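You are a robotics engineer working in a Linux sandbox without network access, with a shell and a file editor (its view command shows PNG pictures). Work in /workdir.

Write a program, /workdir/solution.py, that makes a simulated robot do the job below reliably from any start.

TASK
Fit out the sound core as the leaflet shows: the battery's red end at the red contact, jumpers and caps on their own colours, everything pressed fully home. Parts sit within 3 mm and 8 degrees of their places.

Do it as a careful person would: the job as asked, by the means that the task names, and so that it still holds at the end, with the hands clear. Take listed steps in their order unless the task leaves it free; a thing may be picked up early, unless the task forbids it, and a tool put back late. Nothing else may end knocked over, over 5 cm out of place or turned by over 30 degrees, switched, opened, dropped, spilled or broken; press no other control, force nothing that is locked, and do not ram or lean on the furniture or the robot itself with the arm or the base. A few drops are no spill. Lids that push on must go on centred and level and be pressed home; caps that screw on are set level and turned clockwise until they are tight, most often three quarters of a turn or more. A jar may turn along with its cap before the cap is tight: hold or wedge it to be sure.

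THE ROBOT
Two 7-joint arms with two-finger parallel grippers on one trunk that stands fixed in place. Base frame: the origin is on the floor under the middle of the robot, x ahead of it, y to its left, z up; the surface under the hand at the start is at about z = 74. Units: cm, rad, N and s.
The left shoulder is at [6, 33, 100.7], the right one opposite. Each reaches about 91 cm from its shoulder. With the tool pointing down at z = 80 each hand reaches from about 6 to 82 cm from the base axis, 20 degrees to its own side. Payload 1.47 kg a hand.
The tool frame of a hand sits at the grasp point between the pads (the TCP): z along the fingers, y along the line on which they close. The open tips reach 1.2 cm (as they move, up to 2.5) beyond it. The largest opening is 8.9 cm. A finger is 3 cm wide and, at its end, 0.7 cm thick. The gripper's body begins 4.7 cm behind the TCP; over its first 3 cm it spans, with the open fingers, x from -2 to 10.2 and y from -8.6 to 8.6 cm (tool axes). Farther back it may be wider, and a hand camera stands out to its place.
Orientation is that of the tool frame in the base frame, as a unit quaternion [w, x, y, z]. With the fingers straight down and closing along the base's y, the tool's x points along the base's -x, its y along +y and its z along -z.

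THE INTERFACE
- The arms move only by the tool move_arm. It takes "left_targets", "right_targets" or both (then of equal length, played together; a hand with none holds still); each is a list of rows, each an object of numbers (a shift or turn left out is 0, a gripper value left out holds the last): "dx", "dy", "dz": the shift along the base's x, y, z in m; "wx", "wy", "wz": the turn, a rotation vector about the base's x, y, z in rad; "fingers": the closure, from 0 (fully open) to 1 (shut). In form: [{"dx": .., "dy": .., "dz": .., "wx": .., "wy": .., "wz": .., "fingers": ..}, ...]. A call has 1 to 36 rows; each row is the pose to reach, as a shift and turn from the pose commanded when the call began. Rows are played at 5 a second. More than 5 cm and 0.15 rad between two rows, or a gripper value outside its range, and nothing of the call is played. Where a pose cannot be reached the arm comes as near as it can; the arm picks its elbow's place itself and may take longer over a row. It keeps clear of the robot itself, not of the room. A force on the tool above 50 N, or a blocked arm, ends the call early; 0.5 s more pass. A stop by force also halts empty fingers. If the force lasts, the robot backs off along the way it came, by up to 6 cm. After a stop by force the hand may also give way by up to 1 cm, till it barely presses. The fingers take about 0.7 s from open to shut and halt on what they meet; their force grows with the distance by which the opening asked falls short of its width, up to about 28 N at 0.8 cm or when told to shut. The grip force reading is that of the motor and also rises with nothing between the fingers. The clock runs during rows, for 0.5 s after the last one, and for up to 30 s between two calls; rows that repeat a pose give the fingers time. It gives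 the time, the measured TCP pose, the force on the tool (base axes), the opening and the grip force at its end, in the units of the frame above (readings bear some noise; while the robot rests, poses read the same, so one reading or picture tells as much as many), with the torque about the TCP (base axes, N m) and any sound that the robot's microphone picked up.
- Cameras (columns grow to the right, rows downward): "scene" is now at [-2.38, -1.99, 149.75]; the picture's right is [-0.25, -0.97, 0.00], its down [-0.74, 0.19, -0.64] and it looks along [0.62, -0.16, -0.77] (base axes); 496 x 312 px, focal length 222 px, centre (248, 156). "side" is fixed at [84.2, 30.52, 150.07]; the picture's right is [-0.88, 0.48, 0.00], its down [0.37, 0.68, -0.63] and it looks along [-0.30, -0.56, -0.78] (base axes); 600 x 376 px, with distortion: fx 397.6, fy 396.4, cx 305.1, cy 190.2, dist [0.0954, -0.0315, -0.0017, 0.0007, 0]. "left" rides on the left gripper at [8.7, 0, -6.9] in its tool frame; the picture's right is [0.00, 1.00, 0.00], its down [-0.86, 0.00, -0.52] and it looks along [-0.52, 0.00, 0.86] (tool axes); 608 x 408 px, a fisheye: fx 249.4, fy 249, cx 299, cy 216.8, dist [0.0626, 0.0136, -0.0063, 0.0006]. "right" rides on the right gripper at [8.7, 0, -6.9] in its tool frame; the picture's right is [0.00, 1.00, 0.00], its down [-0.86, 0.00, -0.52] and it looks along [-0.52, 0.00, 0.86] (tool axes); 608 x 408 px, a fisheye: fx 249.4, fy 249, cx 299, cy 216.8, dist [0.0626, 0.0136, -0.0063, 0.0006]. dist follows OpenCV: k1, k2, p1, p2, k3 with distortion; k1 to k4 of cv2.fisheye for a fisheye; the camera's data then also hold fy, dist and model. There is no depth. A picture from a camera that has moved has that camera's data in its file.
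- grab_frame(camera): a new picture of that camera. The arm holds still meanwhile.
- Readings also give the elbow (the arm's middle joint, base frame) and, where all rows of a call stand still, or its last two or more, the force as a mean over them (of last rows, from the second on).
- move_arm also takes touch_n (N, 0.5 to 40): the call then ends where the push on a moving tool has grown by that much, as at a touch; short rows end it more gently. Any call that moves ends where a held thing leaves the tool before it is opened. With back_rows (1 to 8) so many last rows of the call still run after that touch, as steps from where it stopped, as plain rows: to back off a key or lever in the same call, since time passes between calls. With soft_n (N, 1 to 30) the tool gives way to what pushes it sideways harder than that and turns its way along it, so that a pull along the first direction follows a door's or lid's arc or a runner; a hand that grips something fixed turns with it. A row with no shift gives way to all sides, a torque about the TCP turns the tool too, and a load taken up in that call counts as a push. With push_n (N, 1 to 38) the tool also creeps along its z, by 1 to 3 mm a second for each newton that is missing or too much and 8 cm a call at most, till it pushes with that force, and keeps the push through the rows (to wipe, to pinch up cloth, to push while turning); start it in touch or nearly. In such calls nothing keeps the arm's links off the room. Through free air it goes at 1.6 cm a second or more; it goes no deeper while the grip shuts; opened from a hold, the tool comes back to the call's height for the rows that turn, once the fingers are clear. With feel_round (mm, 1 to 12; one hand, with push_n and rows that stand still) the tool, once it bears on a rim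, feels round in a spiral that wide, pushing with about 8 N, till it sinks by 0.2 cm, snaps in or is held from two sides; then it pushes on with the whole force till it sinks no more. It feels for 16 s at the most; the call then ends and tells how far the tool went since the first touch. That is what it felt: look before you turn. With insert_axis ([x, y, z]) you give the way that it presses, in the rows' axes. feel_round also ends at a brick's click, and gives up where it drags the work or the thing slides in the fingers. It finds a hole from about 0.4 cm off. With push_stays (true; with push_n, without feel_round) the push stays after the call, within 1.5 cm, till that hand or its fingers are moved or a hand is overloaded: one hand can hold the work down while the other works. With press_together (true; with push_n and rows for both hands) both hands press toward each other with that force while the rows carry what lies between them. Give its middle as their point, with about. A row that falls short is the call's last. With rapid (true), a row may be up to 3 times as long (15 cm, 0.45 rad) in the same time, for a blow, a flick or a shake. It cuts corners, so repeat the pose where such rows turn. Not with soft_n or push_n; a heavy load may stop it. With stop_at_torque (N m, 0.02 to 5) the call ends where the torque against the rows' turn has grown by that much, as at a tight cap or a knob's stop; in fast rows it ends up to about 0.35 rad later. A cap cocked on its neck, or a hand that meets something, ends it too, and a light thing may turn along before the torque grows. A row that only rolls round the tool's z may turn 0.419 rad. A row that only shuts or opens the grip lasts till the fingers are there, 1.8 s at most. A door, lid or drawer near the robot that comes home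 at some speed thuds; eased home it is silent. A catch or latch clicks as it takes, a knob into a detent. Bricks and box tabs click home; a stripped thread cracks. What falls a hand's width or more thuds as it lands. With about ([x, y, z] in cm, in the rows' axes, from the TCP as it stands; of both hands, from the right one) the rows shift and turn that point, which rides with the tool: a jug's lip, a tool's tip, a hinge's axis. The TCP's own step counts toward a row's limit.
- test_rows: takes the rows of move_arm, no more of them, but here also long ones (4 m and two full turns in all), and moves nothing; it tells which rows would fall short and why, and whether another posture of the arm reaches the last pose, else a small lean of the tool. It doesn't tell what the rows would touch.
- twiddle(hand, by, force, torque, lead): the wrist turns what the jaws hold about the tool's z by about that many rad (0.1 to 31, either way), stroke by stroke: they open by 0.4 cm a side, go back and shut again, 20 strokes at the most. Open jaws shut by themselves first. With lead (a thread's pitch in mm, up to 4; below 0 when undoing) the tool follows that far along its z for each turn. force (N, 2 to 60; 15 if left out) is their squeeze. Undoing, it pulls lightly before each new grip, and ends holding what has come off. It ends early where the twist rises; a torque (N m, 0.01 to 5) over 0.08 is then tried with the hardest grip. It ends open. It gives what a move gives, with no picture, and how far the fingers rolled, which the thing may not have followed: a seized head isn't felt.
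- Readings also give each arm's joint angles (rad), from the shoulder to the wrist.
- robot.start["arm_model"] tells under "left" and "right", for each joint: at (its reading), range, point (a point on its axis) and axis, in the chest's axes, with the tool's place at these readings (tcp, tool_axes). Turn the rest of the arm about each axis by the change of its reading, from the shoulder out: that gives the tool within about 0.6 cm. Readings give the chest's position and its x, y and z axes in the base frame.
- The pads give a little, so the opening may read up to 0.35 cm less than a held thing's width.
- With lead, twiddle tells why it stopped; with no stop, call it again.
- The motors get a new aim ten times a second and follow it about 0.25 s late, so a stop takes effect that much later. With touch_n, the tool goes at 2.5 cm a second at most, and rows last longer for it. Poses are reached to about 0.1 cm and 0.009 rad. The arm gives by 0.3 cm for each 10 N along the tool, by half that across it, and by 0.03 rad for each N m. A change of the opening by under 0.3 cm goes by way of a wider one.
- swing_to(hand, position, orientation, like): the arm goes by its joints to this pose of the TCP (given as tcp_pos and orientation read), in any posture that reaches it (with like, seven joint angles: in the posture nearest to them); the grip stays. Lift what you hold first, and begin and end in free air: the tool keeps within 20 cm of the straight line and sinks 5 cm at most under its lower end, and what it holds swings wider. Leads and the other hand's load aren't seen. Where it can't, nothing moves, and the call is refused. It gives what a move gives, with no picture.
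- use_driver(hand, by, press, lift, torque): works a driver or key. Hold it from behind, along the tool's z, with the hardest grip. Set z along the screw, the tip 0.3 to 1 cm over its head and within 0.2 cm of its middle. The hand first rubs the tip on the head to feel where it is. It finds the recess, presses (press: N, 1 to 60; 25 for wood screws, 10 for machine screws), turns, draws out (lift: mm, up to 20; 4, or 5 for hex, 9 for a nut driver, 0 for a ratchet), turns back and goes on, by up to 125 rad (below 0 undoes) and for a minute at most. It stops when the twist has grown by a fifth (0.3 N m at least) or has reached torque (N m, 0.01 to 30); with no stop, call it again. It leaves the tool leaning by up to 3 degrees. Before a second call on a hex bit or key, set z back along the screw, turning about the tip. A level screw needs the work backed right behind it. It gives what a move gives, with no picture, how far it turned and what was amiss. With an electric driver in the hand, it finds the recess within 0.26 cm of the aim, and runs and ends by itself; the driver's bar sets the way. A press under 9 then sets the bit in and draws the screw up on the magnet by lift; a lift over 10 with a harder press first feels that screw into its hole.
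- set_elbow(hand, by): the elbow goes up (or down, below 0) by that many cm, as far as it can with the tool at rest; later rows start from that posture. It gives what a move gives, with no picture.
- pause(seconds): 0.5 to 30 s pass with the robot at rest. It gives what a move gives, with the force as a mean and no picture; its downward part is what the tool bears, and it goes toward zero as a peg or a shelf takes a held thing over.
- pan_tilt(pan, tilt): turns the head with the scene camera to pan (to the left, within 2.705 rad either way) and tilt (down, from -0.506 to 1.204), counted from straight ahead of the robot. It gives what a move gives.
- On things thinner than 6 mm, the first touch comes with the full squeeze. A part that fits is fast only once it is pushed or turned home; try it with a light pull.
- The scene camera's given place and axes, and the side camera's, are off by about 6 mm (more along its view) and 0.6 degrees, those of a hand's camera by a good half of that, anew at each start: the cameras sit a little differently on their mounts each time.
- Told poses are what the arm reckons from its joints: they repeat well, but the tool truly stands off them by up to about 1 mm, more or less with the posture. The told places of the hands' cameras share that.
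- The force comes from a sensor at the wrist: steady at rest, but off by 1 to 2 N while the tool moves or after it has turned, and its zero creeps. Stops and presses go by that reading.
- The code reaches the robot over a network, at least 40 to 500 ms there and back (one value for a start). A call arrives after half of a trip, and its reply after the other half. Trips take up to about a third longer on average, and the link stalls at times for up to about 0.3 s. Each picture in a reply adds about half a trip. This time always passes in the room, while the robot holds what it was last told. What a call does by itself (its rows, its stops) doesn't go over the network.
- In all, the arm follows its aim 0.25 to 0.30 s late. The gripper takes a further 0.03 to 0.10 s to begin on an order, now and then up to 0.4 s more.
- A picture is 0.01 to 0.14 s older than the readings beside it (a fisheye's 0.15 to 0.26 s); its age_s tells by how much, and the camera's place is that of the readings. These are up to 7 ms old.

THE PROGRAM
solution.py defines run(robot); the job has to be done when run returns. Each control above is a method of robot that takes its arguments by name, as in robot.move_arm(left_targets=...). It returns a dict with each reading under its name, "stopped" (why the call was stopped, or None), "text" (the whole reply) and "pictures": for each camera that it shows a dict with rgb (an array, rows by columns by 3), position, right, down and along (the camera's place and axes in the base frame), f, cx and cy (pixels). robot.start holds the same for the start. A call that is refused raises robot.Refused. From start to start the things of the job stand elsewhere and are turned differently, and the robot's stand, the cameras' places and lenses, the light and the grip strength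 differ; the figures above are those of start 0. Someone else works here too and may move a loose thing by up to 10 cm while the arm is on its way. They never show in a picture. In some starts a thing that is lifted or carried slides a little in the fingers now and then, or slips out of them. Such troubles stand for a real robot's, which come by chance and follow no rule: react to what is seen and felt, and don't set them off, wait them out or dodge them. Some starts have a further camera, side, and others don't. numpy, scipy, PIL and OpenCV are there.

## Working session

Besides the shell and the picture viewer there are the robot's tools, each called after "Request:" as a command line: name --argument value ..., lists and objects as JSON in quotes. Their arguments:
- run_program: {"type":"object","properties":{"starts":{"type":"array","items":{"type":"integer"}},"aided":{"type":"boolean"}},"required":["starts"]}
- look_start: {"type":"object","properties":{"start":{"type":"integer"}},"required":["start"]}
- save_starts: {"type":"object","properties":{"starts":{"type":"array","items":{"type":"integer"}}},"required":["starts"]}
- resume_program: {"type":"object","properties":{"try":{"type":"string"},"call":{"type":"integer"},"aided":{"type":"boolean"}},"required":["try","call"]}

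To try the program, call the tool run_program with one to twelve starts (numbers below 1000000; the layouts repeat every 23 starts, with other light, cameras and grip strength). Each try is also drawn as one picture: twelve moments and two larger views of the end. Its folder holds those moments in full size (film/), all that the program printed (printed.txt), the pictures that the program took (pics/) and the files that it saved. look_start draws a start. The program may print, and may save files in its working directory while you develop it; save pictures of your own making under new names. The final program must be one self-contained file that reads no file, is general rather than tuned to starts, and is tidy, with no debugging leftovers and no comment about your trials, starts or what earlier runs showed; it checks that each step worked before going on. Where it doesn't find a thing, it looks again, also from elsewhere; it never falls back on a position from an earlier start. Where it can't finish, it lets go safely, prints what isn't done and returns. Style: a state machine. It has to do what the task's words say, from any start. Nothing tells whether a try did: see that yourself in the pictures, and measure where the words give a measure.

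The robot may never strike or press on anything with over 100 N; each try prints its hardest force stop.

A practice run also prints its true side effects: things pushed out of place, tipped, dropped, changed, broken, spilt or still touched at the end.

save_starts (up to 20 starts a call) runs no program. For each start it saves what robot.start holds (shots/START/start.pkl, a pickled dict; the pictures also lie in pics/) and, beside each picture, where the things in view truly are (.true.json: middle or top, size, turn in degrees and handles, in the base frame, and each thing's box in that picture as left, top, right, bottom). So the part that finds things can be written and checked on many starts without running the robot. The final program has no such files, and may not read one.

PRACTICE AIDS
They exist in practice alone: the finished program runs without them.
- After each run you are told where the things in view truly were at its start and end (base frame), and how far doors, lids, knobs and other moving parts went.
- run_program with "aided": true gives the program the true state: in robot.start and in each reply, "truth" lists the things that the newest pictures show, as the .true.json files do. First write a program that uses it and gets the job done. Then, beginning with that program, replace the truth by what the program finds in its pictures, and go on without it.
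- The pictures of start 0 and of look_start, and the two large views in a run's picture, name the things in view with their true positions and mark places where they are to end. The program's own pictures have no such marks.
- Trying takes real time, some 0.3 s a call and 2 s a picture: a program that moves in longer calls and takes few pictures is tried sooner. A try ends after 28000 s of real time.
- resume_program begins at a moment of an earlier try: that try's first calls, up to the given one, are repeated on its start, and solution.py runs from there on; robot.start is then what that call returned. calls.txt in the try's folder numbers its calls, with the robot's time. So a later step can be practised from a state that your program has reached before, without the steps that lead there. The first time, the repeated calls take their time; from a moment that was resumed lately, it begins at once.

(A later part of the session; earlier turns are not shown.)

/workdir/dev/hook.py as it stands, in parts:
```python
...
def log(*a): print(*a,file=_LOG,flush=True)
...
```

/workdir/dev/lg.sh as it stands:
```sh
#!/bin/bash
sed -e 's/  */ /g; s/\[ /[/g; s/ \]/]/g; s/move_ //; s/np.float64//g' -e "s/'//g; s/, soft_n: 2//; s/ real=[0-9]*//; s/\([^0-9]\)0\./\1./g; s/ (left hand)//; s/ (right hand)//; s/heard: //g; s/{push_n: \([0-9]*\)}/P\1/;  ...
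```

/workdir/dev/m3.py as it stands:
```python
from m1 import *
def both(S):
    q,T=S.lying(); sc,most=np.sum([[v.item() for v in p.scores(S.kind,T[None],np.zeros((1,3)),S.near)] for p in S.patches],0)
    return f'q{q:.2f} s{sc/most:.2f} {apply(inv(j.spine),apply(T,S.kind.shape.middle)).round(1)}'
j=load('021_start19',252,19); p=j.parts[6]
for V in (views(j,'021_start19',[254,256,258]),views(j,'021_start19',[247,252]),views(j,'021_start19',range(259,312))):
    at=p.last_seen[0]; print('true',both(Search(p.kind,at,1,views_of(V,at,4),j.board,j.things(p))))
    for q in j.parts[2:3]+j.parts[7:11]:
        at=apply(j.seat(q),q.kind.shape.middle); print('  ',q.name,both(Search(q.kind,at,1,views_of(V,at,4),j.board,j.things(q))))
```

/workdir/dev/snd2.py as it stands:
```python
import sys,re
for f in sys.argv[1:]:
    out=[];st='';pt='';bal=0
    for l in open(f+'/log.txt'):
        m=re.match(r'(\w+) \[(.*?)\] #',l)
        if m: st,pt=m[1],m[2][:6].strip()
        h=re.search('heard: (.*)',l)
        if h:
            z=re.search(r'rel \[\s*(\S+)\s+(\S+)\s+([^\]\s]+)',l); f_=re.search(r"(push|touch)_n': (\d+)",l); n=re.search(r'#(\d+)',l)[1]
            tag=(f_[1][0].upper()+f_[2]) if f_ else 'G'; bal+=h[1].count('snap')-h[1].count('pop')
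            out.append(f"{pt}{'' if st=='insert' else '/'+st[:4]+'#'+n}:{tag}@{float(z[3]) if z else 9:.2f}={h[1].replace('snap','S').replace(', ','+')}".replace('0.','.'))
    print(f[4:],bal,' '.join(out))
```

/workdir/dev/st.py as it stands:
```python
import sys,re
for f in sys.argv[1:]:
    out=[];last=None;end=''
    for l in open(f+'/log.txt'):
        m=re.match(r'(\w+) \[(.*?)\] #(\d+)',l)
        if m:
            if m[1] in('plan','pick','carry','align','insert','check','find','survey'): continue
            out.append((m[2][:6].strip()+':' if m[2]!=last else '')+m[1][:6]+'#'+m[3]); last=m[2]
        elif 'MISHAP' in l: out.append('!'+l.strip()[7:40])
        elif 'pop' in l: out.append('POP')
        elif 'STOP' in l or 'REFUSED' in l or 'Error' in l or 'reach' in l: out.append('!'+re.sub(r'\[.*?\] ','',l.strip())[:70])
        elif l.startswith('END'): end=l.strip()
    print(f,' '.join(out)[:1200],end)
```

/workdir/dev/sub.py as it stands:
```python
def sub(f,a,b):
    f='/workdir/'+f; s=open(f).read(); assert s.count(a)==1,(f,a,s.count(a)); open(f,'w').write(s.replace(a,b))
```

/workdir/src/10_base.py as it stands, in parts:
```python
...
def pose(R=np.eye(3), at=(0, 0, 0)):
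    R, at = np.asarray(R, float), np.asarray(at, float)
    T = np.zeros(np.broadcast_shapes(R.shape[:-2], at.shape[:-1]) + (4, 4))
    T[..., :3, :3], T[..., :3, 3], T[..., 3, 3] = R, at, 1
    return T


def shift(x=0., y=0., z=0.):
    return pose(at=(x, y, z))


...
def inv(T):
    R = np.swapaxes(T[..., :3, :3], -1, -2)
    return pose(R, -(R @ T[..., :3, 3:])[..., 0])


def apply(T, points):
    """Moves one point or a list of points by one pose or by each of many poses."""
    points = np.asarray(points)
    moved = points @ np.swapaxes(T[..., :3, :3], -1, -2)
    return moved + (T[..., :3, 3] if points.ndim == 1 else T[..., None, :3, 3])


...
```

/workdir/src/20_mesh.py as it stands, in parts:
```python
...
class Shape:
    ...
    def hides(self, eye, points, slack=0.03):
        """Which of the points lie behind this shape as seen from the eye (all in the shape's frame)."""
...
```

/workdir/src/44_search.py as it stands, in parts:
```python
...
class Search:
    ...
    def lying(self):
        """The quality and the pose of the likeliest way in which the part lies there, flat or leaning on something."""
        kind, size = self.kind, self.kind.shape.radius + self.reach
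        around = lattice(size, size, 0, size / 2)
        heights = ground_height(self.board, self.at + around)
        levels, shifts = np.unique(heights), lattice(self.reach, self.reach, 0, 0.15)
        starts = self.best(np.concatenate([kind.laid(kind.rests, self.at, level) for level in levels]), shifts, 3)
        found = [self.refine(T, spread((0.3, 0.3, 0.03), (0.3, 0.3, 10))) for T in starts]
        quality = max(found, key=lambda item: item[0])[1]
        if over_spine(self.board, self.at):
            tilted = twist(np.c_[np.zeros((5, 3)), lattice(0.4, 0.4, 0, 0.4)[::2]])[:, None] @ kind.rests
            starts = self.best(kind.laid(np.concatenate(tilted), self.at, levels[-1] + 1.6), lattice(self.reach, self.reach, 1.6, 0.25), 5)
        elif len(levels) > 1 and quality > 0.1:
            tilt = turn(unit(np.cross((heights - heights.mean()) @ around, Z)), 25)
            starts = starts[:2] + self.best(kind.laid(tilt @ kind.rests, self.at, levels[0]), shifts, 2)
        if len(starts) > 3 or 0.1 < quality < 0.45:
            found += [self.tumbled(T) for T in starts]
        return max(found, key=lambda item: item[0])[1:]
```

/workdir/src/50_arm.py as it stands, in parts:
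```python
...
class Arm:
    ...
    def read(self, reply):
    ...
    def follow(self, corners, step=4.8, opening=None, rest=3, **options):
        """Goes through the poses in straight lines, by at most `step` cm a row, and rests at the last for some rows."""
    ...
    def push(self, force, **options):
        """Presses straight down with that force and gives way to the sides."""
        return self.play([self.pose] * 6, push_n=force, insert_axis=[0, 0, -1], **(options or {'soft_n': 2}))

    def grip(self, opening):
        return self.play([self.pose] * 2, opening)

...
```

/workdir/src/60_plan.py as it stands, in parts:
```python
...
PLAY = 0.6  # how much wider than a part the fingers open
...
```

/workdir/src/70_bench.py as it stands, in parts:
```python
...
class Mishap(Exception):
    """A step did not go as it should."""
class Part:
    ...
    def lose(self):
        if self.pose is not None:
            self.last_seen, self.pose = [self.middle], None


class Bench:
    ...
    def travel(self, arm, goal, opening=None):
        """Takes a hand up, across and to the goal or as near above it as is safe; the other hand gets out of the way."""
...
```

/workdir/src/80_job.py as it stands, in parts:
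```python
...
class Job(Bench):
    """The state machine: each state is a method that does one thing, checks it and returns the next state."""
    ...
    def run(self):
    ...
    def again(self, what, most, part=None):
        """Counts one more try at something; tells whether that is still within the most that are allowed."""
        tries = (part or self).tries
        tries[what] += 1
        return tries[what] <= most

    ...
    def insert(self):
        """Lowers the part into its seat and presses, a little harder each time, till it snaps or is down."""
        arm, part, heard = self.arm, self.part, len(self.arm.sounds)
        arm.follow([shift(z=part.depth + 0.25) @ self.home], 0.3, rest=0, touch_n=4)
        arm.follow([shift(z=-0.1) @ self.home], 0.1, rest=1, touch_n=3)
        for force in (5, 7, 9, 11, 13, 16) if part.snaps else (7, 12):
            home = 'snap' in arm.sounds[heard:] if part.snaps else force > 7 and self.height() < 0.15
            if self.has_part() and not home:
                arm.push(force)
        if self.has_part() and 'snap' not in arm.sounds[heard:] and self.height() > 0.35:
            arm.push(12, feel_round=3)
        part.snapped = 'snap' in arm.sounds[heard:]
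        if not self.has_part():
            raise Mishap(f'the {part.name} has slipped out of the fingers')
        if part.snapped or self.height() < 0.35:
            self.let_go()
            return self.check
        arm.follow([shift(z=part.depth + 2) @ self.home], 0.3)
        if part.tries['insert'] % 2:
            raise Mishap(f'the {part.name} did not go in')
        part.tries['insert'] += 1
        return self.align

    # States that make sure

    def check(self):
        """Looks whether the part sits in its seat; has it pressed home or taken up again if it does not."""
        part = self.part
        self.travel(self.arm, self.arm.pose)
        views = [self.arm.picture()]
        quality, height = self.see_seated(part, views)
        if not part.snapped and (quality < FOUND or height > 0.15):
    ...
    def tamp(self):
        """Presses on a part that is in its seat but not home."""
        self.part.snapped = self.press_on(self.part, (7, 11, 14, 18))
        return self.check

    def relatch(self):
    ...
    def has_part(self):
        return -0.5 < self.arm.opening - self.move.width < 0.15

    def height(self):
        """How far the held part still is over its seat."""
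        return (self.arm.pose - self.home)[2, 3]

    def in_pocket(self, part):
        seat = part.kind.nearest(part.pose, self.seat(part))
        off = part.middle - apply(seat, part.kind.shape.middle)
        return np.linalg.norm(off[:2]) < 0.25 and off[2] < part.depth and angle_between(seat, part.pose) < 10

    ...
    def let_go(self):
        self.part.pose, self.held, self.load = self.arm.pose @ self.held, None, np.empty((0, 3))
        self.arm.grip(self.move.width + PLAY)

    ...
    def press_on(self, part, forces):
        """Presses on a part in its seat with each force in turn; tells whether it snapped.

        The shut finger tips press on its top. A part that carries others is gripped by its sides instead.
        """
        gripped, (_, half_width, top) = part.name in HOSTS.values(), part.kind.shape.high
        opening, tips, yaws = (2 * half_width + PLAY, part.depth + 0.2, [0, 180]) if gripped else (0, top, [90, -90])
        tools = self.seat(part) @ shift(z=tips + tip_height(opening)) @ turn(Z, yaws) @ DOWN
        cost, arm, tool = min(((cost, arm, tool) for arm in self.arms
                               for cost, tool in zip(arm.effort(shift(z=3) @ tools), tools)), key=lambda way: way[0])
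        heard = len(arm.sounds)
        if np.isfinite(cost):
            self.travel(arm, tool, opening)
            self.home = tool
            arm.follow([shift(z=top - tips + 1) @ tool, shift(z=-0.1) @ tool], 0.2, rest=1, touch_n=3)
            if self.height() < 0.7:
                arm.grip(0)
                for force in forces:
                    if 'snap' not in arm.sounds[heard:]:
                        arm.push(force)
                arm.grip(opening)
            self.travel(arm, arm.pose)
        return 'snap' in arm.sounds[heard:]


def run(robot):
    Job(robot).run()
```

```bash
cd /workdir; cat src/20_mesh.py src/25_models.py; sed -n 60,140p src/30_view.py; cat src/42_board.py
```

```text
# ---------------------------------------------------------------- shapes

class Solid:
    """A surface through a series of rings: from the underside outwards, up, and in again over the top."""

    def __init__(self, rings, paint, rounding=0.):
        self.rings, self.rounding = np.asarray(rings, float), rounding
        self.paint = [paint] * (len(rings) - 1) if isinstance(paint, str) else paint

    def moved(self, T):
        return Solid(apply(T, self.rings), self.paint, self.rounding)


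def frame(profile, paint, at=(0, 0), rounding=0.):
    """A rectangular solid; the profile lists half length, half width and height."""
    rings = [[(at[0] + i * a, at[1] + j * b, z) for i, j in ((1, -1), (1, 1), (-1, 1), (-1, -1))]
             for a, b, z in profile]
    return Solid(rings, paint, rounding)


def box(length, width, low, high, paint, at=(0, 0), rounding=0.):
    a, b = length / 2, width / 2
    return frame([(0, 0, low), (a, b, low), (a, b, high), (0, 0, high)], paint, at, rounding)


def lathe(profile, paint, at=(0, 0), sides=24):
    """A round solid; the profile lists radius and height."""
    a = np.arange(sides) * 2 * np.pi / sides
    return Solid([np.c_[at[0] + r * np.cos(a), at[1] + r * np.sin(a), np.full(sides, z)] for r, z in profile], paint)


def pocket(length, width, low, high, wall, lead, paint, x):
    """Four walls round a hollow of that length and width, with a lead-in at their top."""
    a, b = length / 2, width / 2
    return frame([(a, b, low), (a + wall, b + wall, low), (a + wall, b + wall, high), (a + lead, b + lead, high),
                  (a, b, high - lead), (a, b, low)], paint, (x, 0))


class Shape:
    """Solids as faces to hide things behind, with points along their edges and over their surface."""

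    def __init__(self, solids, spacing=0.12, grain=0.2):
        self.solids, quads, paints, edges = solids, [], [], []
        for solid in solids:
            r, s = solid.rings, np.roll(solid.rings, -1, 1)
            faces = np.stack([r[:-1], s[:-1], s[1:], r[1:]], 2)
            normals = unit(np.cross(faces[:, :, 2] - faces[:, :, 0], faces[:, :, 3] - faces[:, :, 1]))
            quads.append(faces.reshape(-1, 4, 3))
            paints += [p for p in solid.paint for _ in r[0]]
            for k, j in np.ndindex(normals.shape[:2]):
                pairs = [(r[k + 1, j], normals[k, j - 1], False)]
                if k:
                    pairs.append((s[k, j], normals[k - 1, j], solid.paint[k] != solid.paint[k - 1]))
                for end, other, border in pairs:
                    bend = normals[k, j] @ other
                    if border or bend < 0.9999:
                        edges.append(np.r_[r[k, j], end, normals[k, j], other, border or bend < 0.85, solid.rounding])
        self.quads, self.paints, self.lines = np.concatenate(quads), np.array(paints), np.array(edges)
        areas = np.cross(self.quads[:, 2] - self.quads[:, 0], self.quads[:, 3] - self.quads[:, 1]) / 2
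        self.normals, self.paint_names = unit(areas), sorted(set(paints))
        self.corners = np.unique(self.quads.reshape(-1, 3).round(4), axis=0)
        self.low, self.high = self.corners.min(0), self.corners.max(0)
        self.middle = (self.low + self.high) / 2
        self.radius = np.linalg.norm(self.corners - self.middle, axis=1).max()
        self.sample_edges(spacing)
        self.sample_surface(np.linalg.norm(areas, axis=1), grain)

    def sample_edges(self, spacing):
        lengths = np.linalg.norm(self.lines[:, 3:6] - self.lines[:, :3], axis=1)
        counts = np.maximum(1, np.round(lengths / spacing)).astype(int)
        self.line_of = np.repeat(np.arange(len(counts)), counts)
        self.share = np.concatenate([(np.arange(n) + 0.5) / n for n in counts])
        line = self.lines[self.line_of]
        self.along = unit(line[:, 3:6] - line[:, :3])
        self.sides = line[:, 6:12].reshape(-1, 2, 3)
        self.crease, self.rounding = line[:, 12] > 0, line[:, 13]
        self.edge = line[:, :3] + self.share[:, None] * (line[:, 3:6] - line[:, :3])
        self.span = (lengths / counts)[self.line_of]

    def sample_surface(self, areas, grain):
        count = int(areas.sum() / grain ** 2)
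        steps = np.arange(count) + 0.5
        face = np.searchsorted(np.cumsum(areas), steps / count * areas.sum())
        q = self.quads[face]
        w0, w1 = np.linalg.norm(q[:, 1] - q[:, 0], axis=1), np.linalg.norm(q[:, 2] - q[:, 3], axis=1)
        u, t = steps * 0.7548776662 % 1, steps * 0.5698402910 % 1
        v = t * (w0 + w1) / (w0 + np.sqrt((1 - t) * w0 ** 2 + t * w1 ** 2) + 1e-12)
        weights = np.c_[(1 - u) * (1 - v), u * (1 - v), u * v, (1 - u) * v]
        self.skin = np.einsum('nk,nki->ni', weights, q)
        self.skin_normal, self.skin_paint, self.skin_area = self.normals[face], self.paints[face], grain ** 2
        cloud = np.r_[self.corners, self.edge[self.crease], self.skin]
        self.cloud = cloud[np.unique(np.floor(cloud / grain + 0.37), axis=0, return_index=True)[1]]

    def hides(self, eye, points, slack=0.03):
        """Which of the points lie behind this shape as seen from the eye (all in the shape's frame)."""
        height = np.einsum('fi,fi->f', eye - self.quads[:, 0], self.normals)
        hidden = np.zeros(len(points), bool)
        rays = (points - eye).astype(np.float32)
        to_middle = self.middle - eye
        near = np.flatnonzero(np.linalg.norm(np.cross(unit(rays), to_middle), axis=1) < self.radius)
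        quads = self.quads[height > 0] - eye
        if len(near) and len(quads):
            rays = rays[near]
            inside = rays @ self.normals[height > 0].T.astype(np.float32) + height[height > 0] < -slack
            for k in range(4):
                inside &= rays @ np.cross(quads[:, k], quads[:, k - 3]).T.astype(np.float32) <= 1e-6
            hidden[near] = inside.any(1)
        return hidden

    def outline(self, eye):
        """The edge points that show from the eye: index, place, and the way in which their picture moves."""
        facing = np.einsum('nki,ni->nk', self.sides, unit(eye - self.edge)) > 0
        rim = facing[:, 0] != facing[:, 1]
        index = np.flatnonzero(rim | (facing[:, 0] & self.crease))
        index = index[~self.hides(eye, self.edge[index])]
        at, outward, rim = self.edge[index], self.sides[index].sum(1), rim[index]
        across = unit(np.cross(eye - at, self.along[index]))
        across *= np.where(np.einsum('ni,ni->n', across, outward) < 0, -1, 1)[:, None]
        at = at + self.rounding[index, None] * (np.where(rim[:, None], across, unit(outward)) - outward)
        return index, at, across, rim



# ---------------------------------------------------------------- the kit

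BOARD = np.array([33.97, 11.96, 1.1])
FLOOR = 0.6
LEAFLET, LEAN, WALLS, FRONT = (21, 18.2), 0.5, (58, 38), 31


def faces(radii, paint, length, height):
    """Rings of paint on both end faces of a block."""
    disc = lathe([(r, length / 2) for r in radii], paint)
    return [disc.moved(shift(z=height / 2) @ turn(Y, side)) for side in (90, -90)]


def post(length, x, inner, thick, high, lead, paint, yaw):
    """An upright that stands `inner` off the middle line, with a lead-in towards that line."""
    cuts = ((inner, FLOOR), (inner, high - lead), (inner + lead, high))
    rings = [[(x + i * length / 2, y, z) for i, y in ((1, near), (1, inner + thick), (-1, inner + thick), (-1, near))]
             for near, z in cuts]
    return Solid(rings + [[(x, inner + (lead + thick) / 2, high)] * 4], paint).moved(turn(Z, yaw))


def spine_solids():
    solids = [box(30.15, 3.6, 0, FLOOR, 'grey', rounding=0.2)]
    for length, width, x, high in ((1.2, 2.6, -13.77, 1.49), (4.8, 2.4, -2.59, 1.09), (4.0, 2.2, 4.6, 1.19),
                                   (2.0, 2.4, 11.9, 1.49), (1.1, 2.6, 14.14, 1.49)):
        solids.append(pocket(length + 0.04, width + 0.04, FLOOR, high, 0.33, 0.13, 'grey', x))
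    cradle = [post(1.86, 0, 3.28, 0.31, 2.28, 0.15, paint, yaw) for paint, yaw in (('red', -90), ('black', 90))]
    cradle += [post(length, side * x, 0.92, 0.43, 1.69, 0.13, 'grey', yaw)
               for length, x in ((0.86, 2.87), (0.3, 1.21)) for side in (1, -1) for yaw in (0, 180)]
    solids += [solid.moved(shift(-9.18)) for solid in cradle]
    for x, outer, inner, high, paint in ((1.21, 0.7, 0.29, 1.77, 'steel'), (8.6, 1.01, 0.73, 1.29, 'brass')):
        solids.append(lathe([(inner, FLOOR), (outer, FLOOR), (outer, high), (inner + 0.08, high),
                             (inner, high - 0.08), (inner, FLOOR)], paint, (x, 0)))
    return solids


def jumper(paint):
    return [box(1.2, 1.6, 0.7, 1.93, paint, rounding=0.08), box(0.97, 1.37, 0, 0.7, paint)]


def cap(paint):
    profile = [(0, 0.8), (0.31, 0.8), (0.31, 0.1), (0.41, 0), (0.75, 0), (0.75, 1.02), (0.6, 1.17), (0, 1.17)]
    return [lathe(profile, ['black'] * 2 + [paint] * 5)]


def kit_solids():
    stem = [(0.78, 1.56), (0.76, 1.56), (0.29, 1.56), (0.29, 2.32), (0, 2.32)]
    return {
        'speaker': [box(1.2, 2.6, 0, 2.6, 'black', rounding=0.2)]
        + faces((1.16, 1.14, 0.42, 0), ['black', 'cone', 'bronze'], 1.24, 2.6),
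        'battery': [lathe([(0, -3.24), (0.9, -3.24), (0.9, 1.98), (0.9, 3.24), (0, 3.24)],
                          ['green', 'green', 'red', 'red']).moved(shift(z=0.9) @ turn(Y, 90))],
        'clip': [box(0.99, 2.72, 1.85, 2.24, 'yellow', rounding=0.05)]
        + [box(0.99, 0.42, 0, 1.85, 'yellow', (0, y), 0.05) for y in (1.15, -1.15)],
        'sound card': [frame([(0, 0, 0), (2.38, 1.18, 0), (2.38, 1.18, 1.03), (2.38, 1.18, 1.25), (0, 0, 1.25)],
                             ['black', 'black', 'green', 'green']), box(1.0, 1.2, 1.25, 1.35, 'black')]
        + [pocket(1.0, 1.4, 1.25, 1.86, 0.34, 0.135, paint, x) for paint, x in (('red', -1.4), ('white', 1.4))],
        'switch block': [box(4.0, 2.2, 0, 1.55, 'slate', rounding=0.16)]
        + [lathe(stem, ['slate'] + [paint] * 3, (x, 0)) for paint, x in (('orange', -1.1), ('blue', 1.1))],
        'red jumper': jumper('red'),
        'white jumper': jumper('white'),
        'cutoff pin': [lathe([(0, 0), (0.18, 0), (0.26, 0.08), (0.26, 0.9), (0.7, 0.9), (0.7, 2.0), (0.6, 2.1), (0, 2.1)],
                             'steel')],
        'orange cap': cap('orange'),
        'blue cap': cap('blue'),
        'crystal': [lathe([(0, 0), (0.7, 0), (0.7, 1.8), (0, 2.58)], 'purple', sides=6).moved(turn(Z, 30))],
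        'light module': [box(2.0, 2.39, 0, 2.39, 'copper', rounding=0.08)]
        + faces((0.54, 0.52, 0), ['copper', 'lamp'], 2.04, 2.39),
        'lens': [box(1.1, 2.58, 0, 2.58, 'teal', rounding=0.17)] + faces((1.1, 1.08, 0), ['teal', 'glass'], 1.16, 2.58),
        'cage': [lathe([(1.04, 0.68), (1.04, 0.1), (1.14, 0), (1.4, 0), (1.4, 0.68), (1.04, 0.68)], 'brass'),
                 lathe([(0, 2.76), (1.4, 2.76), (1.4, 3.68), (1.2, 3.88), (0, 3.88)], 'brass')]
        + [box(0.25, 0.4, 0.68, 2.76, 'brass', (1.235, 0)).moved(turn(Z, yaw)) for yaw in range(0, 360, 60)],
    }


def finger_shape(side):
    """The end of one finger: its pad faces -y and its tip lies at z = 0."""
    return Shape([box(2.72, 0.33, -3.75, -0.075, 'black', (-0.08 * side, 0.165), 0.05),
                  box(2.88, 0.51, -3.8, 0, 'black', (0, 0.585), 0.05), box(1.6, 0.53, -3.8, -1.1, 'black', (0, 1.105))], 0.2, 1.)


SPINE, FINGERS = Shape(spine_solids(), 0.15, 0.25), (finger_shape(1), finger_shape(-1))
PLATE = Shape([box(2 * BOARD[0], 2 * BOARD[1], -BOARD[2], 0, 'tan')], 0.5, 5.)
FITTINGS = Shape([box(2.32, 2.32, 0, 1.08, 'wood', (4, 7.5))]
                 + [box(0.97, 2.86, 0, 0.44, 'wood', (x, 0)) for x in (15.64, -15.64)]
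                 + [box(7.96, 0.97, 0, 0.44, 'wood', (0, y)) for y in (2.36, -2.36)]
                 + [box(0.46, 0.46, 0, 0.65, 'wood', (-26 + x, -7.5 + y)) for x in (2.52, -2.52) for y in (1.12, -1.12)])
KNUCKLE = Shape([frame([(0, 0, -9), (1.3, 3.6, -9), (1.3, 1.1, -3.3), (0, 0, -3.3)], 'black', (0, 1.3))], 9., 9.)
class Edges:
    """A shape's edges in one picture, each point with the colour steps that were found across it."""

    def __init__(self, view, shape, T, reach, hiders=(), keep=None, own=False):
        index, at, across, rim = shape.outline(apply(inv(T), view.eye))
        at, across, along = apply(T, at), across @ T[:3, :3].T, shape.along[index] @ T[:3, :3].T
        seen = np.ones(len(at), bool) if keep is None else keep(at)
        seen[seen] = view.holds(view.project(at[seen])) if own else view.clear(at[seen], hiders)
        self.view, self.index, self.at, self.rim = view, index[seen], at[seen], rim[seen]
        self.pixels = view.project(self.at)
        normal = (view.project(self.at + 0.01 * across[seen]) - self.pixels) / 0.01
        tangent = (view.project(self.at + 0.01 * along[seen]) - self.pixels) / 0.01
        self.gain = across[seen] * np.linalg.norm(normal, axis=1, keepdims=True)
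        self.weight = np.minimum(1, shape.span[self.index] * np.linalg.norm(tangent, axis=1) / 3)
        self.normal = unit(normal)
        self.steps, self.strength = np.zeros((2, len(self.at), 4))
        if len(self.at):
            self.find_steps(unit(tangent), reach)

    def find_steps(self, tangent, reach):
        offsets = np.arange(-reach - 1, reach + 1.1, 0.5)
        line = self.pixels[:, None] + offsets[:, None] * self.normal[:, None]
        strips = [self.view.sample(line + k * tangent[:, None]) for k in (-1.2, 0, 1.2)]
        colour = sum(strips) / 3

        def contrast(change, level):
            grey = change.mean(-1, keepdims=True)
            return np.linalg.norm(grey + 1.5 * (change - grey), axis=-1) / (level.mean(-1) + 40)

        slope = contrast(colour[:, 2:] - colour[:, :-2], colour[:, 1:-1])
        sideways = contrast(strips[2] - strips[0], colour)[:, 2:-2] / 2.4
        before, here, after = slope[:, :-2], slope[:, 1:-1], slope[:, 2:]
        top = (here > before) & (here >= after)
        place = offsets[2:-2] + 0.25 * (before - after) / np.minimum(before + after - 2 * here, -1e-9) * top
        size = np.maximum(here - 1.5 * sideways, 0) * top
        best = np.argsort(-size, axis=1)[:, :4]
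        size = np.take_along_axis(size, best, 1)
        self.steps = np.take_along_axis(place, best, 1)
        self.strength = size ** 2 / (size ** 2 + 0.035 ** 2) * (0.6 + 0.4 * size / (size[:, :1] + 1e-9))

    def motion(self, about):
        """How far each point moves across its edge, in pixels, with a twist round `about`."""
        return np.hstack([self.gain, np.cross(self.at - about, self.gain)])

    def agreement(self, blur=0.8):
        return (self.strength * np.exp(-0.5 * (self.steps / blur) ** 2)).max(1, initial=0)


def settle(J, edges, stiffness, blurs, pull=None):
    """The change of the unknowns that lays the edges on their colour steps, and what is known of it."""
    steps, strength, weight = (np.concatenate([getattr(e, k) for e in edges]) for k in ('steps', 'strength', 'weight'))
    pull = np.zeros(J.shape[1]) if pull is None else pull
    delta, known = np.zeros(J.shape[1]), stiffness
    for blur in blurs:
        for _ in range(3):
            odds = strength * np.exp(-0.5 * ((steps - (J @ delta)[:, None]) / blur) ** 2)
            odds *= (weight / (odds.sum(1) + 0.15) / max(blur, 1) ** 2)[:, None]
            known = (J.T * odds.sum(1)) @ J + stiffness
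            delta = np.linalg.solve(known, J.T @ (odds * steps).sum(1) + stiffness @ pull)
    return delta, known


def spread(shifts, degrees):
    """The stiffness of a pose that is known to within those shifts and turns."""
    return np.diag(1 / np.r_[np.broadcast_to(shifts, 3), np.radians(np.broadcast_to(degrees, 3))] ** 2)


def fit(views, shape, T, stiffness, hiders=(), reaches=(5, 3, 2), keep=None):
    """Refines a pose on the edges in the pictures; gives it with the share of its edges that were found."""
    first = T
    for reach in reaches:
        about = apply(T, shape.middle)
        edges = [Edges(view, shape, T, reach, hiders, keep) for view in views]
        J = np.vstack([e.motion(about) for e in edges])
        delta, _ = settle(J, edges, stiffness, (reach / 2.5, reach / 3.5), untwist(first @ inv(T), about))
        T = twist(delta, about) @ T
    edges = [Edges(view, shape, T, 2, hiders, keep) for view in views]
    weight = np.concatenate([e.weight * np.where(e.rim, 1, 0.5) for e in edges])
    return T, weight @ np.concatenate([e.agreement() for e in edges]) / max(weight.sum(), 5)



def find_board(views, table):
    """The tan board's rough pose, its y pointing away from the robot, and how much of it showed."""
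    cell = 0.5
    grid = np.stack(np.broadcast_arrays(np.arange(15, 105, cell)[:, None], np.arange(-80, 80, cell), table + BOARD[2]), -1)
    votes = []
    for view in views:
        pixels = view.project(grid)
        seen = view.holds(pixels)
        colour = np.log(np.maximum(view.sample(pixels), 0) + 8)
        colour -= np.median(colour[seen], axis=0)
        red, green, blue = np.moveaxis(colour, -1, 0)
        tan = (green - blue > 0.13) & (red - green < green - blue) & (red > green)
        plain = np.abs(colour - colour.mean(-1, keepdims=True)).max(-1) < 0.08
        votes.append(seen * (tan - 0.5 * (plain & (green > -0.5))))
    votes = np.clip(np.sum(votes, 0), -1, 1).astype(np.float32)
    around = np.stack(np.meshgrid(*[np.arange(-42, 42.1, cell)] * 2, 0, indexing='ij'), -1)[:, :, 0]
    found = []
    for yaw in range(-170, -9, 2):
        beyond = (np.abs(around @ turn(Z, yaw)[:3, :3])[..., :2] - BOARD[:2]).max(-1)
        kernel = np.where(beyond < 0, 1., -1. * (beyond < 4)) / (beyond < 0).sum()
        score = cv2.filter2D(votes, -1, kernel, borderType=cv2.BORDER_CONSTANT)
        best = np.unravel_index(score.argmax(), score.shape)
        found.append((score[best], shift(*grid[best]) @ turn(Z, yaw)))
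    score, T = max(found, key=lambda item: item[0])
    return T, score


def calibrate(views, arms, board):
    """Finds the pose of the board and its bare spine, together with how far each hand camera truly sits off its told place."""
    first = board
    stiffness = block_diag(spread((2, 2, 0.05), (0.05, 0.05, 5)), *[spread((0.3, 0.3, 0.6), 0.4)] * 2,
                           *[spread(0.02, 0.05)] * len(views))
    for reach in (24, 14, 8, 5, 3, 3, 2, 2):
        edges, rows = [], []
        for (k, view), shape in itertools.product(enumerate(views), [PLATE] + [SPINE] * (reach < 5)):
            view.place()
            found = Edges(view, shape, board, reach, keep=lambda at: np.linalg.norm(at - view.eye, axis=1) < 30)
            J = np.zeros((len(found.at), len(views) + 3, 6))
            J[:, 0], J[:, 3 + k] = found.motion(board[:3, 3]), found.motion(view.eye)
            J[:, 1 + arms.index(view.arm)] = -J[:, 3 + k] @ np.kron(np.eye(2), view.pose[:3, :3])
            edges.append(found)
            rows.append(J.reshape(len(J), len(stiffness)))
        pull = np.r_[untwist(first @ inv(board), board[:3, 3]), np.ravel([-untwist(arm.mount) for arm in arms]),
                     np.zeros(6 * len(views))]
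        delta = settle(np.vstack(rows), edges, 4 * stiffness, (reach / 2.5, reach / 3.5), pull)[0].reshape(-1, 6)
        board = twist(delta[0], board[:3, 3]) @ board
        for arm, change in zip(arms, delta[1:]):
            arm.mount, arm.camera = arm.mount @ twist(change), arm.camera @ twist(change)
    for arm in arms:
        find_fingers([view for view in views if view.arm is arm], arm)
    return board, np.concatenate([found.agreement() for found in edges]).mean()


def find_fingers(views, arm):
    """Sets the camera's place on the hand so that the fingers' outlines lie where the pictures show them."""
    for reach in (6, 4, 2, 2):
        edges = []
        for view in views:
            view.place()
            edges += [Edges(view, shape, T, reach, keep=lambda at: apply(inv(T), at)[:, 2] > -2.6, own=True)
                      for shape, T in view.hiders if shape in FINGERS]
        for found in edges:
            found.weight *= found.rim
        J = np.vstack([found.gain @ found.view.tool[:3, :3] for found in edges])
        arm.camera = shift(*-settle(J, edges, 400 * np.eye(3), (reach / 2.5, reach / 3.5))[0]) @ arm.camera
    for view in views:
        view.place()
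```

```bash
cd /workdir/dev; export OMP_NUM_THREADS=1 OPENBLAS_NUM_THREADS=1; python - <<'E'
from sub import sub
sub('src/44_search.py','''        return max(found, key=lambda item: item[0])[1:]
''','''        return max((item for item in found if not self.is_buried(item[2])), key=lambda item: item[0], default=(0, 0, None))[1:]

    def is_buried(self, T):
        """Whether the part would lie inside or under something else at that pose."""
        points = apply(T, self.kind.shape.cloud)
        return any(shape.hides(apply(inv(S), self.at + 90 * Z), apply(inv(S), points), 0.25).mean() > 0.12 for shape, S in self.near)
''')
s=open('/workdir/src/80_job.py').read()
a=s.index("        for force in (5, 7, 9, 11, 13, 16) if part.snaps"); b=s.index("    # States that make sure")
s=s[:a]+'''        for force, options in ((5, {}), (8, {'feel_round': 3})):
            if self.has_part() and self.on_rim():
                arm.push(force, **options)
        for force in (5, 7, 9, 11, 13, 16) if part.snaps else (7, 12):
            home = 'snap' in arm.sounds[heard:] if part.snaps else force > 7 and self.height() < 0.15
            if self.has_part() and not home and not self.on_rim():
                arm.push(force)
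        part.snapped = 'snap' in arm.sounds[heard:]
        if not self.has_part():
            raise Mishap(f'the {part.name} has slipped out of the fingers')
        if part.snapped or -0.25 < self.height() < 0.35:
            self.let_go()
            return self.check
        once_more = self.height() > 0 and part.tries['insert'] % 2 == 0
        arm.follow([shift(z=part.depth + 2) @ self.home], 0.3)
        part.tries['insert'] += 1
        if not once_more:
            raise Mishap(f'the {part.name} did not go in')
        return self.align

'''+s[b:]
open('/workdir/src/80_job.py','w').write(s)
sub('src/80_job.py','''    def in_pocket(self, part):''','''    def on_rim(self):
        return self.height() > self.part.depth - 0.15

    def in_pocket(self, part):''')
sub('src/80_job.py','''        """Presses on a part that is in its seat but not home."""
        self.part.snapped = self.press_on(self.part, (7, 11, 14, 18))
        return self.check
''','''        """Presses on a part that is in its seat but not home; has it looked for if the fingers do not meet it there."""
        part = self.part
        met, part.snapped = self.press_on(part, (7, 11, 14, 18))
        if met or part.snapped:
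            return self.check
        part.lose()
        return self.choose
''')
sub('src/80_job.py','''with each force in turn; tells whether it snapped.''','''with each force in turn; tells whether it was there and whether it snapped.''')
sub('src/80_job.py','''        heard = len(arm.sounds)
        if np.isfinite(cost):''','''        heard, met = len(arm.sounds), False
        if np.isfinite(cost):''')
sub('src/80_job.py','''                    if 'snap' not in arm.sounds[heard:]:
                        arm.push(force)
                arm.grip(opening)
            self.travel(arm, arm.pose)
        return 'snap' in arm.sounds[heard:]
''','''                    met = self.height() > -0.25 and arm.opening > opening - PLAY - 0.5
                    if met and 'snap' not in arm.sounds[heard:]:
                        arm.push(force)
                arm.grip(opening)
            self.travel(arm, arm.pose)
        return met, 'snap' in arm.sounds[heard:]
''')
E
python m3.py 2>&1 | sed 's/\[.*//' | tr '\n' ' '; cd ../runs; for r in 019_* 02[01]_*; do bash ../dev/lg.sh $r/log.txt | grep -A7 "press_on" | grep -E "press_on| T3 | P[0-9]" | awk '/press_on/{printf "\n%s %s:",$2,$3; next} {match($0,/rel \[[^]]*\]/); split(substr($0,RSTART+5,RLENGTH-6),a," "); printf " %s=%s%s",$2,a[3],($0~/snap/?"*":"")}'; done | grep -v "^switch\|^$" | head -40
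```

```text
true q0.40 s0.18  Traceback (most recent call last):   File "/workdir/dev/m3.py", line 9, in <module>     at=apply(j.seat(q),q.kind.shape.middle); print('  ',q.name,both(Search(q.kind,at,1,views_of(V,at,4),j.board,j.things(q))))                                                                ~~~~^^^^^^^^^^^^^^^^^^^^^^^^^^^^^^^^^^^^^^^^^^^^^^^^^^^^^^^^^^   File "/workdir/dev/m3.py", line 3, in both     q,T=S.lying(); sc,most=np.sum(                                                                       ~^^^^^^ TypeError: 'NoneType' object is not subscriptable cage 8.6: T3=.21 P7=.11*
```

```bash
cd /workdir/dev; export OMP_NUM_THREADS=1 OPENBLAS_NUM_THREADS=1; python - <<'E'
from sub import sub
s=open('/workdir/src/80_job.py').read()
a=s.index("        heard, met = len(arm.sounds), False"); b=s.index("def run(robot)")
s=s[:a]+'''        heard, missing = len(arm.sounds), False
        if np.isfinite(cost):
            self.travel(arm, tool, opening)
            self.home = tool
            arm.follow([shift(z=top - tips + 1) @ tool, shift(z=-0.1) @ tool], 0.2, rest=1, touch_n=3)
            if self.height() < 0.7:
                arm.grip(0)
                arm.push(forces[0])
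                missing = self.height() < -0.27 or arm.opening < opening - PLAY - 0.5
                for force in forces[1:]:
                    if not missing and 'snap' not in arm.sounds[heard:]:
                        arm.push(force)
                arm.grip(opening)
            self.travel(arm, arm.pose)
        return missing, 'snap' in arm.sounds[heard:]


'''+s[b:]
open('/workdir/src/80_job.py','w').write(s)
sub('src/80_job.py','tells whether it was there and whether it snapped.','tells whether it was missing and whether it snapped.')
sub('src/80_job.py','''        met, part.snapped = self.press_on(part, (7, 11, 14, 18))
        if met or part.snapped:
            return self.check
        part.lose()
''','''        missing, part.snapped = self.press_on(part, (7, 11, 14, 18))
        if part.snapped or not missing:
            return self.check
        part.ruled_out.append(part.middle)
        part.lose()
''')
sub('dev/m3.py',"q,T=S.lying(); sc","q,T=S.lying()\n    if T is None: return 'none'\n    sc")
E
python m3.py 2>&1 | tr '\n' ' '; cat > x_off.py <<'E'
_rng=np.random.default_rng(5)
def _al(self,f=Job.align):
    r=f(self)
    if self.again('x_off',1,self.part):
        a=_rng.uniform(0,6.28); d=OFF*np.array([np.cos(a),np.sin(a),0]); self.home=shift(*self.spine[:3,:3]@d)@self.home; log('   INJECT',d)
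    return r
_al.__name__='align'; Job.align=_al
E
cat > x_drop.py <<'E'
_rng=np.random.default_rng(SEED)
def _al(self,f=Job.align):
    if self.part.name in WHO and self.again('x_drop',1,self.part):
        d=np.r_[_rng.uniform(-1.5,1.5),_rng.uniform(-.6,.6),0]; log('   DROP',d)
        self.arm.follow([shift(*self.spine[:3,:3]@d)@self.arm.pose]); self.arm.grip(self.move.width+1.5)
        raise Mishap('dropped for the test')
    return f(self)
_al.__name__='align'; Job.align=_al
E
cat build.py
```

```text
true q0.40 s0.18 [-3.8  0.   3.1]    clip none    white jumper none    cutoff pin q0.20 s-0.00 [2.2 0.4 3. ]    orange cap none    blue cap none true q0.45 s0.23 [-3.9 -0.   2.9]    clip none    white jumper none    cutoff pin q0.23 s0.06 [1.8 0.  3.3]    orange cap none    blue cap q0.17 s-0.07 [5.  0.  2.7] true q0.39 s0.21 [-3.8  0.1  3. ]    clip none    white jumper q0.18 s-0.08 [-1.   0.   2.6]    cutoff pin q0.20 s-0.02 [ 1.2 -0.4  1.8]    orange cap none    blue cap none import sys,glob,pickle
src=''.join(open(f).read() for f in sorted(glob.glob('/workdir/src/*.py')))
if sys.argv[1:2]!=['final']:
    src+=open('/workdir/dev/hook.py').read()
    for a in sys.argv[1:]:
        if a.startswith('resume='):
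            run,n=a[7:].split(':'); d=pickle.load(open(f'/workdir/runs/{run}/state{int(n):04d}.pkl','rb')); d['n']=int(n)
            d['arm_model']=pickle.load(open('/workdir/shots/%d/start.pkl'%(int(run.split('start')[1])%23),'rb'))['arm_model']
            src+=f'RESUME={pickle.dumps(d)!r}\n'
        elif a.endswith('.py'): src+=open(a).read()
        else: src+=a+'\n'
open('/workdir/solution.py','w').write(src); compile(src,'s','exec')
```

```bash
cd /workdir; python dev/build.py dev/x_off.py "OFF=0.22"
```

```text
(no output)
```

Request:
run_program --starts '[1,2]' --aided true

```text
start 1: the program ran to its end; ended at 928 s after 400 calls; force stops 0; side effects: none; picture: runs/022_start1/film.png
truly, at the start (base frame, cm): speaker middle [62.0, 26.3, 75.3], turned -175.0 degrees; lens block middle [53.0, -27.1, 76.4], turned -141.0 degrees; copper light module middle [67.2, -47.0, 75.2], turned 149.0 degrees; purple crystal middle [74.4, -30.6, 75.3], turned -129.0 degrees; crystal cage middle [66.7, -34.1, 77.0], turned -134.0 degrees; green battery middle [61.1, 14.5, 76.0], turned -151.0 degrees; battery clip middle [70.3, -1.4, 76.2], turned 167.0 degrees; battery clip middle [74.3, 26.0, 75.4], turned 142.0 degrees; sound card middle [48.2, -15.5, 75.9], turned -20.0 degrees; red jumper middle [76.0, 9.5, 74.6], turned -21.0 degrees; white jumper middle [68.1, 8.5, 76.1], turned 104.0 degrees; cutoff pin middle [54.7, -2.1, 76.1], turned 96.0 degrees; switch block middle [45.8, -44.0, 75.1], turned 15.0 degrees; orange button cap middle [46.8, -33.7, 74.6], turned 24.0 degrees; blue button cap middle [57.9, -42.4, 75.7], turned -109.0 degrees; core spine middle [60.8, -10.2, 76.2], turned -90.0 degrees
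truly, at the end (base frame, cm): speaker middle [61.0, 3.5, 77.0], turned -90.0 degrees; lens block middle [60.7, -24.4, 77.0], turned -90.0 degrees; copper light module middle [60.7, -22.1, 76.9], turned -91.0 degrees; purple crystal middle [60.7, -18.9, 77.0], turned 91.0 degrees; crystal cage middle [60.7, -18.8, 77.7], turned -61.0 degrees; green battery middle [60.9, -1.0, 76.6], turned -91.0 degrees; battery clip middle [60.9, 0.9, 76.8], turned -90.0 degrees; battery clip middle [60.9, -2.9, 76.8], turned -90.0 degrees; sound card middle [60.8, -7.6, 76.7], turned -91.0 degrees; red jumper middle [60.9, -6.2, 78.0], turned -91.0 degrees; white jumper middle [60.8, -9.0, 78.0], turned 89.0 degrees; cutoff pin middle [60.8, -11.5, 77.1], turned 119.0 degrees; switch block middle [60.8, -14.8, 76.9], turned -90.0 degrees; orange button cap middle [60.8, -13.7, 77.9], turned 115.0 degrees; blue button cap middle [60.8, -15.9, 77.9], turned -6.0 degrees

start 2: the program ran to its end; ended at 766 s after 334 calls; force stops 0; side effects: none; picture: runs/022_start2/film.png
truly, at the start (base frame, cm): speaker middle [57.0, 23.3, 76.4], turned 4.0 degrees; lens block middle [66.5, -40.4, 75.3], turned 82.0 degrees; copper light module middle [65.6, -4.6, 76.3], turned -141.0 degrees; purple crystal middle [50.3, -6.3, 76.4], turned 176.0 degrees; crystal cage middle [56.9, -30.5, 77.0], turned 148.0 degrees; green battery middle [50.1, 14.9, 76.0], turned 82.0 degrees; battery clip middle [45.2, 5.0, 75.1], turned 49.0 degrees; battery clip middle [67.5, 23.7, 76.2], turned -14.0 degrees; sound card middle [52.6, -23.3, 76.0], turned -178.0 degrees; red jumper middle [69.4, 5.1, 76.1], turned 117.0 degrees; white jumper middle [74.7, 0.8, 75.0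], turned -176.0 degrees; cutoff pin middle [61.8, 20.8, 76.1], turned -70.0 degrees; switch block middle [73.7, 11.0, 75.9], turned -60.0 degrees; orange button cap middle [66.1, -24.5, 75.7], turned 58.0 degrees; blue button cap middle [64.1, -30.0, 75.7], turned -51.0 degrees; core spine middle [60.8, -5.2, 76.2], turned -90.0 degrees
truly, at the end (base frame, cm): speaker middle [60.8, 8.5, 77.0], turned -91.0 degrees; lens block middle [60.7, -19.5, 77.0], turned 90.0 degrees; copper light module middle [60.7, -17.2, 76.9], turned -90.0 degrees; purple crystal middle [60.8, -13.9, 77.0], turned -149.0 degrees; crystal cage middle [60.7, -13.9, 77.7], turned -149.0 degrees; green battery middle [60.8, 3.9, 76.6], turned -90.0 degrees; battery clip middle [60.8, 2.0, 76.8], turned 91.0 degrees; battery clip middle [60.8, 5.8, 76.8], turned -90.0 degrees; sound card middle [60.8, -2.7, 76.7], turned -90.0 degrees; red jumper middle [60.7, -1.3, 78.0], turned 90.0 degrees; white jumper middle [60.8, -4.1, 78.0], turned 90.0 degrees; cutoff pin middle [60.7, -6.5, 77.1], turned -71.0 degrees; switch block middle [60.7, -9.9, 76.9], turned -90.0 degrees; orange button cap middle [60.8, -8.8, 77.9], turned 132.0 degrees; blue button cap middle [60.7, -11.0, 77.9], turned 39.0 degrees
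Mishap: the left hand did not get to its goal (out of reach).
```

```bash
cd /workdir/runs; python ../dev/st.py 022_start1 022_start2 | cut -c1-900; python ../dev/snd2.py 022_start1 022_start2 | cut -c1-400; cat ../dev/lg.sh; for s in 1 2; do bash ../dev/lg.sh 022_start$s/log.txt | sed 's/{push_n: 8, feel_round: 3}/FEEL/' | awk '/^[a-z_]+ \[/{ins=($1=="insert"); if(ins)printf "\n%s %s:",$2,$3; next} ins&&/rel/&&$2!="T4"{match($0,/rel \[[^]]*\]/); split(substr($0,RSTART+5,RLENGTH-6),a," "); printf " %s=%s%s",$2,a[3],($0~/snap/?"*":"")}'; done; grep -B6 -A3 MISHAP 022_start2/log.txt | cut -c1-260
```

```text
022_start1 clip:set_do#121 inspec#123 set_do#142 inspec#144 !#184 move_ {'push_n': 8, 'feel_round': 3} F o 2.4 rel 0.5d STOP stoppe red ju:set_do#213 inspec#215 !#236 move_ {'push_n': 8, 'feel_round': 3} F o 1.6 rel 0.5d STOP stoppe !#253 move_ {'push_n': 8, 'feel_round': 3} F o 1.6 rel 0.3d STOP stoppe !#269 move_ {'push_n': 8, 'feel_round': 3} F o 1.39 rel 0.5d STOP stopp !#331 move_ {'push_n': 8, 'feel_round': 3} F o 1.39 rel 0.2d STOP stopp !#350 move_ {'push_n': 8, 'feel_round': 3} F o 2.4 rel 0.2d STOP stoppe !#367 move_ {'push_n': 8, 'feel_round': 3} F o 2.6 rel 0.4d STOP stoppe :review#386 review#390 review#394 review#398 finish#398 END 400 real=1594 cpu=100
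022_start2 !#130 move_ {'push_n': 8, 'feel_round': 3} F o 2.42 rel 0.3d STOP stopp !REFUSED swing_to it found no way there; nothing moved !SHORT ['left hand out of reach, approached as far as the arm can: row  !the left hand did not get to its  switch:recove#138 inspec#138 !#174 move_ {'push_n': 8, 'feel_round': 3} F o 1.19 rel 0.8d STOP stopp !#190 move_ {'push_n': 8, 'feel_round': 3} F o 1.61 rel 0.6d STOP stopp !#282 move_ {'push_n': 8, 'feel_round': 3} F o 2.42 rel 0.9d STOP stopp !#299 move_ {'push_n': 8, 'feel_round': 3} F o 2.59 rel 1.3d STOP stopp !#316 move_ {'push_n': 8, 'feel_round': 3} F o 2.8 rel 0.6d STOP stoppe :review#320 review#324 review#328 review#332 finish#332 END 334 real=1371 cpu=76
start1 11 batter:P11@.13=S clip:P5@-.06=S clip:P5@.03=S sound:P8@.01=S switch:P5@-.05=S red ju:P8@.07=S white:P8@.01=S cutoff:P11@-.17=S orange:P9@.11=S blue c:P11@.04=S cage:T3@-.04=S
start2 11 batter:P16@-.15=S clip:P9@.04=S clip:P5@.05=S sound:P8@.08=S switch:P5@-.02=S red ju:P8@-.01=S white:P8@.05=S cutoff:P11@.03=S orange:P11@.10=S blue c:P11@.03=S cage:P8@-.01=S
#!/bin/bash
sed -e 's/  */ /g; s/\[ /[/g; s/ \]/]/g; s/move_ //; s/np.float64//g' -e "s/'//g; s/, soft_n: 2//; s/ real=[0-9]*//; s/\([^0-9]\)0\./\1./g; s/ (left hand)//; s/ (right hand)//; s/heard: //g; s/{push_n: \([0-9]*\)}/P\1/; s/{touch_n: \([0-9]*\)}/T\1/; s/{} /G /; s/-\.\([] ]\)/.\1/g" "$@"

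[speaker] #54: T3=.91 P5=.08 P7=. G=.01
[battery] #72: T3=1.32 P5=.65 P7=.6 P9=.51 P11=.13* G=.13
[clip] #94: T3=1.03 P5=1.01 P7=1. P9=.99 P11=.99 P13=.98 P16=.96
[clip] #106: T3=.04 P5=-.06* G=-.06
[clip] #163: T3=1.49 P5=.54 P5=.03* G=.03
[sound card]: T3=.54 P5=.51 FEEL=.01* G=.
[switch block]: T3=.47 P5=.41 P5=-.05* G=-.07
[red jumper]: T3=.64 P5=.6 FEEL=.07* G=.08
[white jumper]: T3=.63 P5=.57 FEEL=.01* G=.01
[cutoff pin]: T3=.92 P5=.92 FEEL=.31 P5=.3 P7=.23 P9=.18 P11=-.17* G=-.16
[orange cap]: T3=.69 P5=.62 P5=.23 P7=.23 P9=.11* G=.12
[blue cap]: T3=.73 P5=.18 P5=.16 P7=.14 P9=.13 P11=.04* G=.05
[crystal] #327: T3=.66 P5=.66 FEEL=-.04 P7=-.04 G=-.03
[light module]: T3=.85 P5=.85 FEEL=-.03 P7=-.04 G=-.04
[lens] #363: T3=.93 P5=.93 FEEL=.02 P7=. G=.
[cage] #380: T3=-.04* G=.06
[speaker] #54: T3=. P7=-.01 G=.
[battery] #71: T3=1.27 P5=.88 P7=.53 P9=.43 P11=.38 P13=.2 P16=-.15* G=-.14
[clip] #92: T3=1.13 P5=1.11 P7=.51 P9=.04* G=.05
[clip] #111: T3=.85 P5=.05* G=-.11
[sound card]: T3=.58 P5=.57 FEEL=.08* G=.08
[switch block]: T3=.1 P5=-.02* G=-.01
[red jumper]: T3=.57 P5=.53 FEEL=-.01* G=-.02
[white jumper]: T3=.64 P5=.61 FEEL=.05* G=.05
[cutoff pin]: T3=.88 P5=.63 P5=.56 P7=.44 P9=.18 P11=.03* G=.04
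[orange cap]: T3=.67 P5=.25 P5=.24 P7=.23 P9=.22 P11=.1* G=.11
[blue cap]: T3=.62 P5=.16 P7=.14 P9=.16 P11=.03* G=.03
[crystal] #262: T3=.7 P5=.32 P7=-.01 G=-.01
[light module]: T3=.92 P5=.94 FEEL=.06 P7=.04 G=.06
[lens] #295: T3=.9 P5=.88 FEEL=-.01 P7=-.02 G=-.01
[cage] #312: T3=.68 P5=.67 FEEL=-.01* G=-.02   #134 seated q0.46 h0.05 true [-0.08 -0.1   0.1 ] -90.0 0
plan [switch block] #134 t=312 real=593
    left 2.2 14/20y-49 > 30/0y-90 True
pick [switch block] #134 t=312 real=594
   REFUSED swing_to it found no way there; nothing moved
   SHORT [-4.18  2.68  0.97] [3.6 9.5 3. ] [ 0.05  1.2   0.27  0.41  0.16  1.75 -0.61] ['left hand out of reach, approached as far as the arm can: row 2 (row 2: the arm is stretched; short by 2.1 cm and 0.07 rad)']
   MISHAP the left hand did not get to its goal (out of reach)
recover [switch block] #138 t=325 real=605
inspect [switch block] #138 t=325 real=605
   #140 swing {'hand': 'left'} F [-0.7  0.3 -0.3] o 8.89 q [ 0.05  1.2   0.27  0.41  0.16  1.74 -0.61] > [0.16 1.1  0.09 0.6  0.23 1.58 0.39] 
```

```bash
cd /workdir; python - <<'E'
import sys; sys.path.insert(0,'dev')
from sub import sub
sub('src/80_job.py',"return self.height() > self.part.depth - 0.15","return self.height() > min(self.part.depth - 0.15, 0.85)")
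E
python dev/build.py dev/x_drop.py "SEED=1" "WHO=set(KINDS)"
```

```text
(no output)
```

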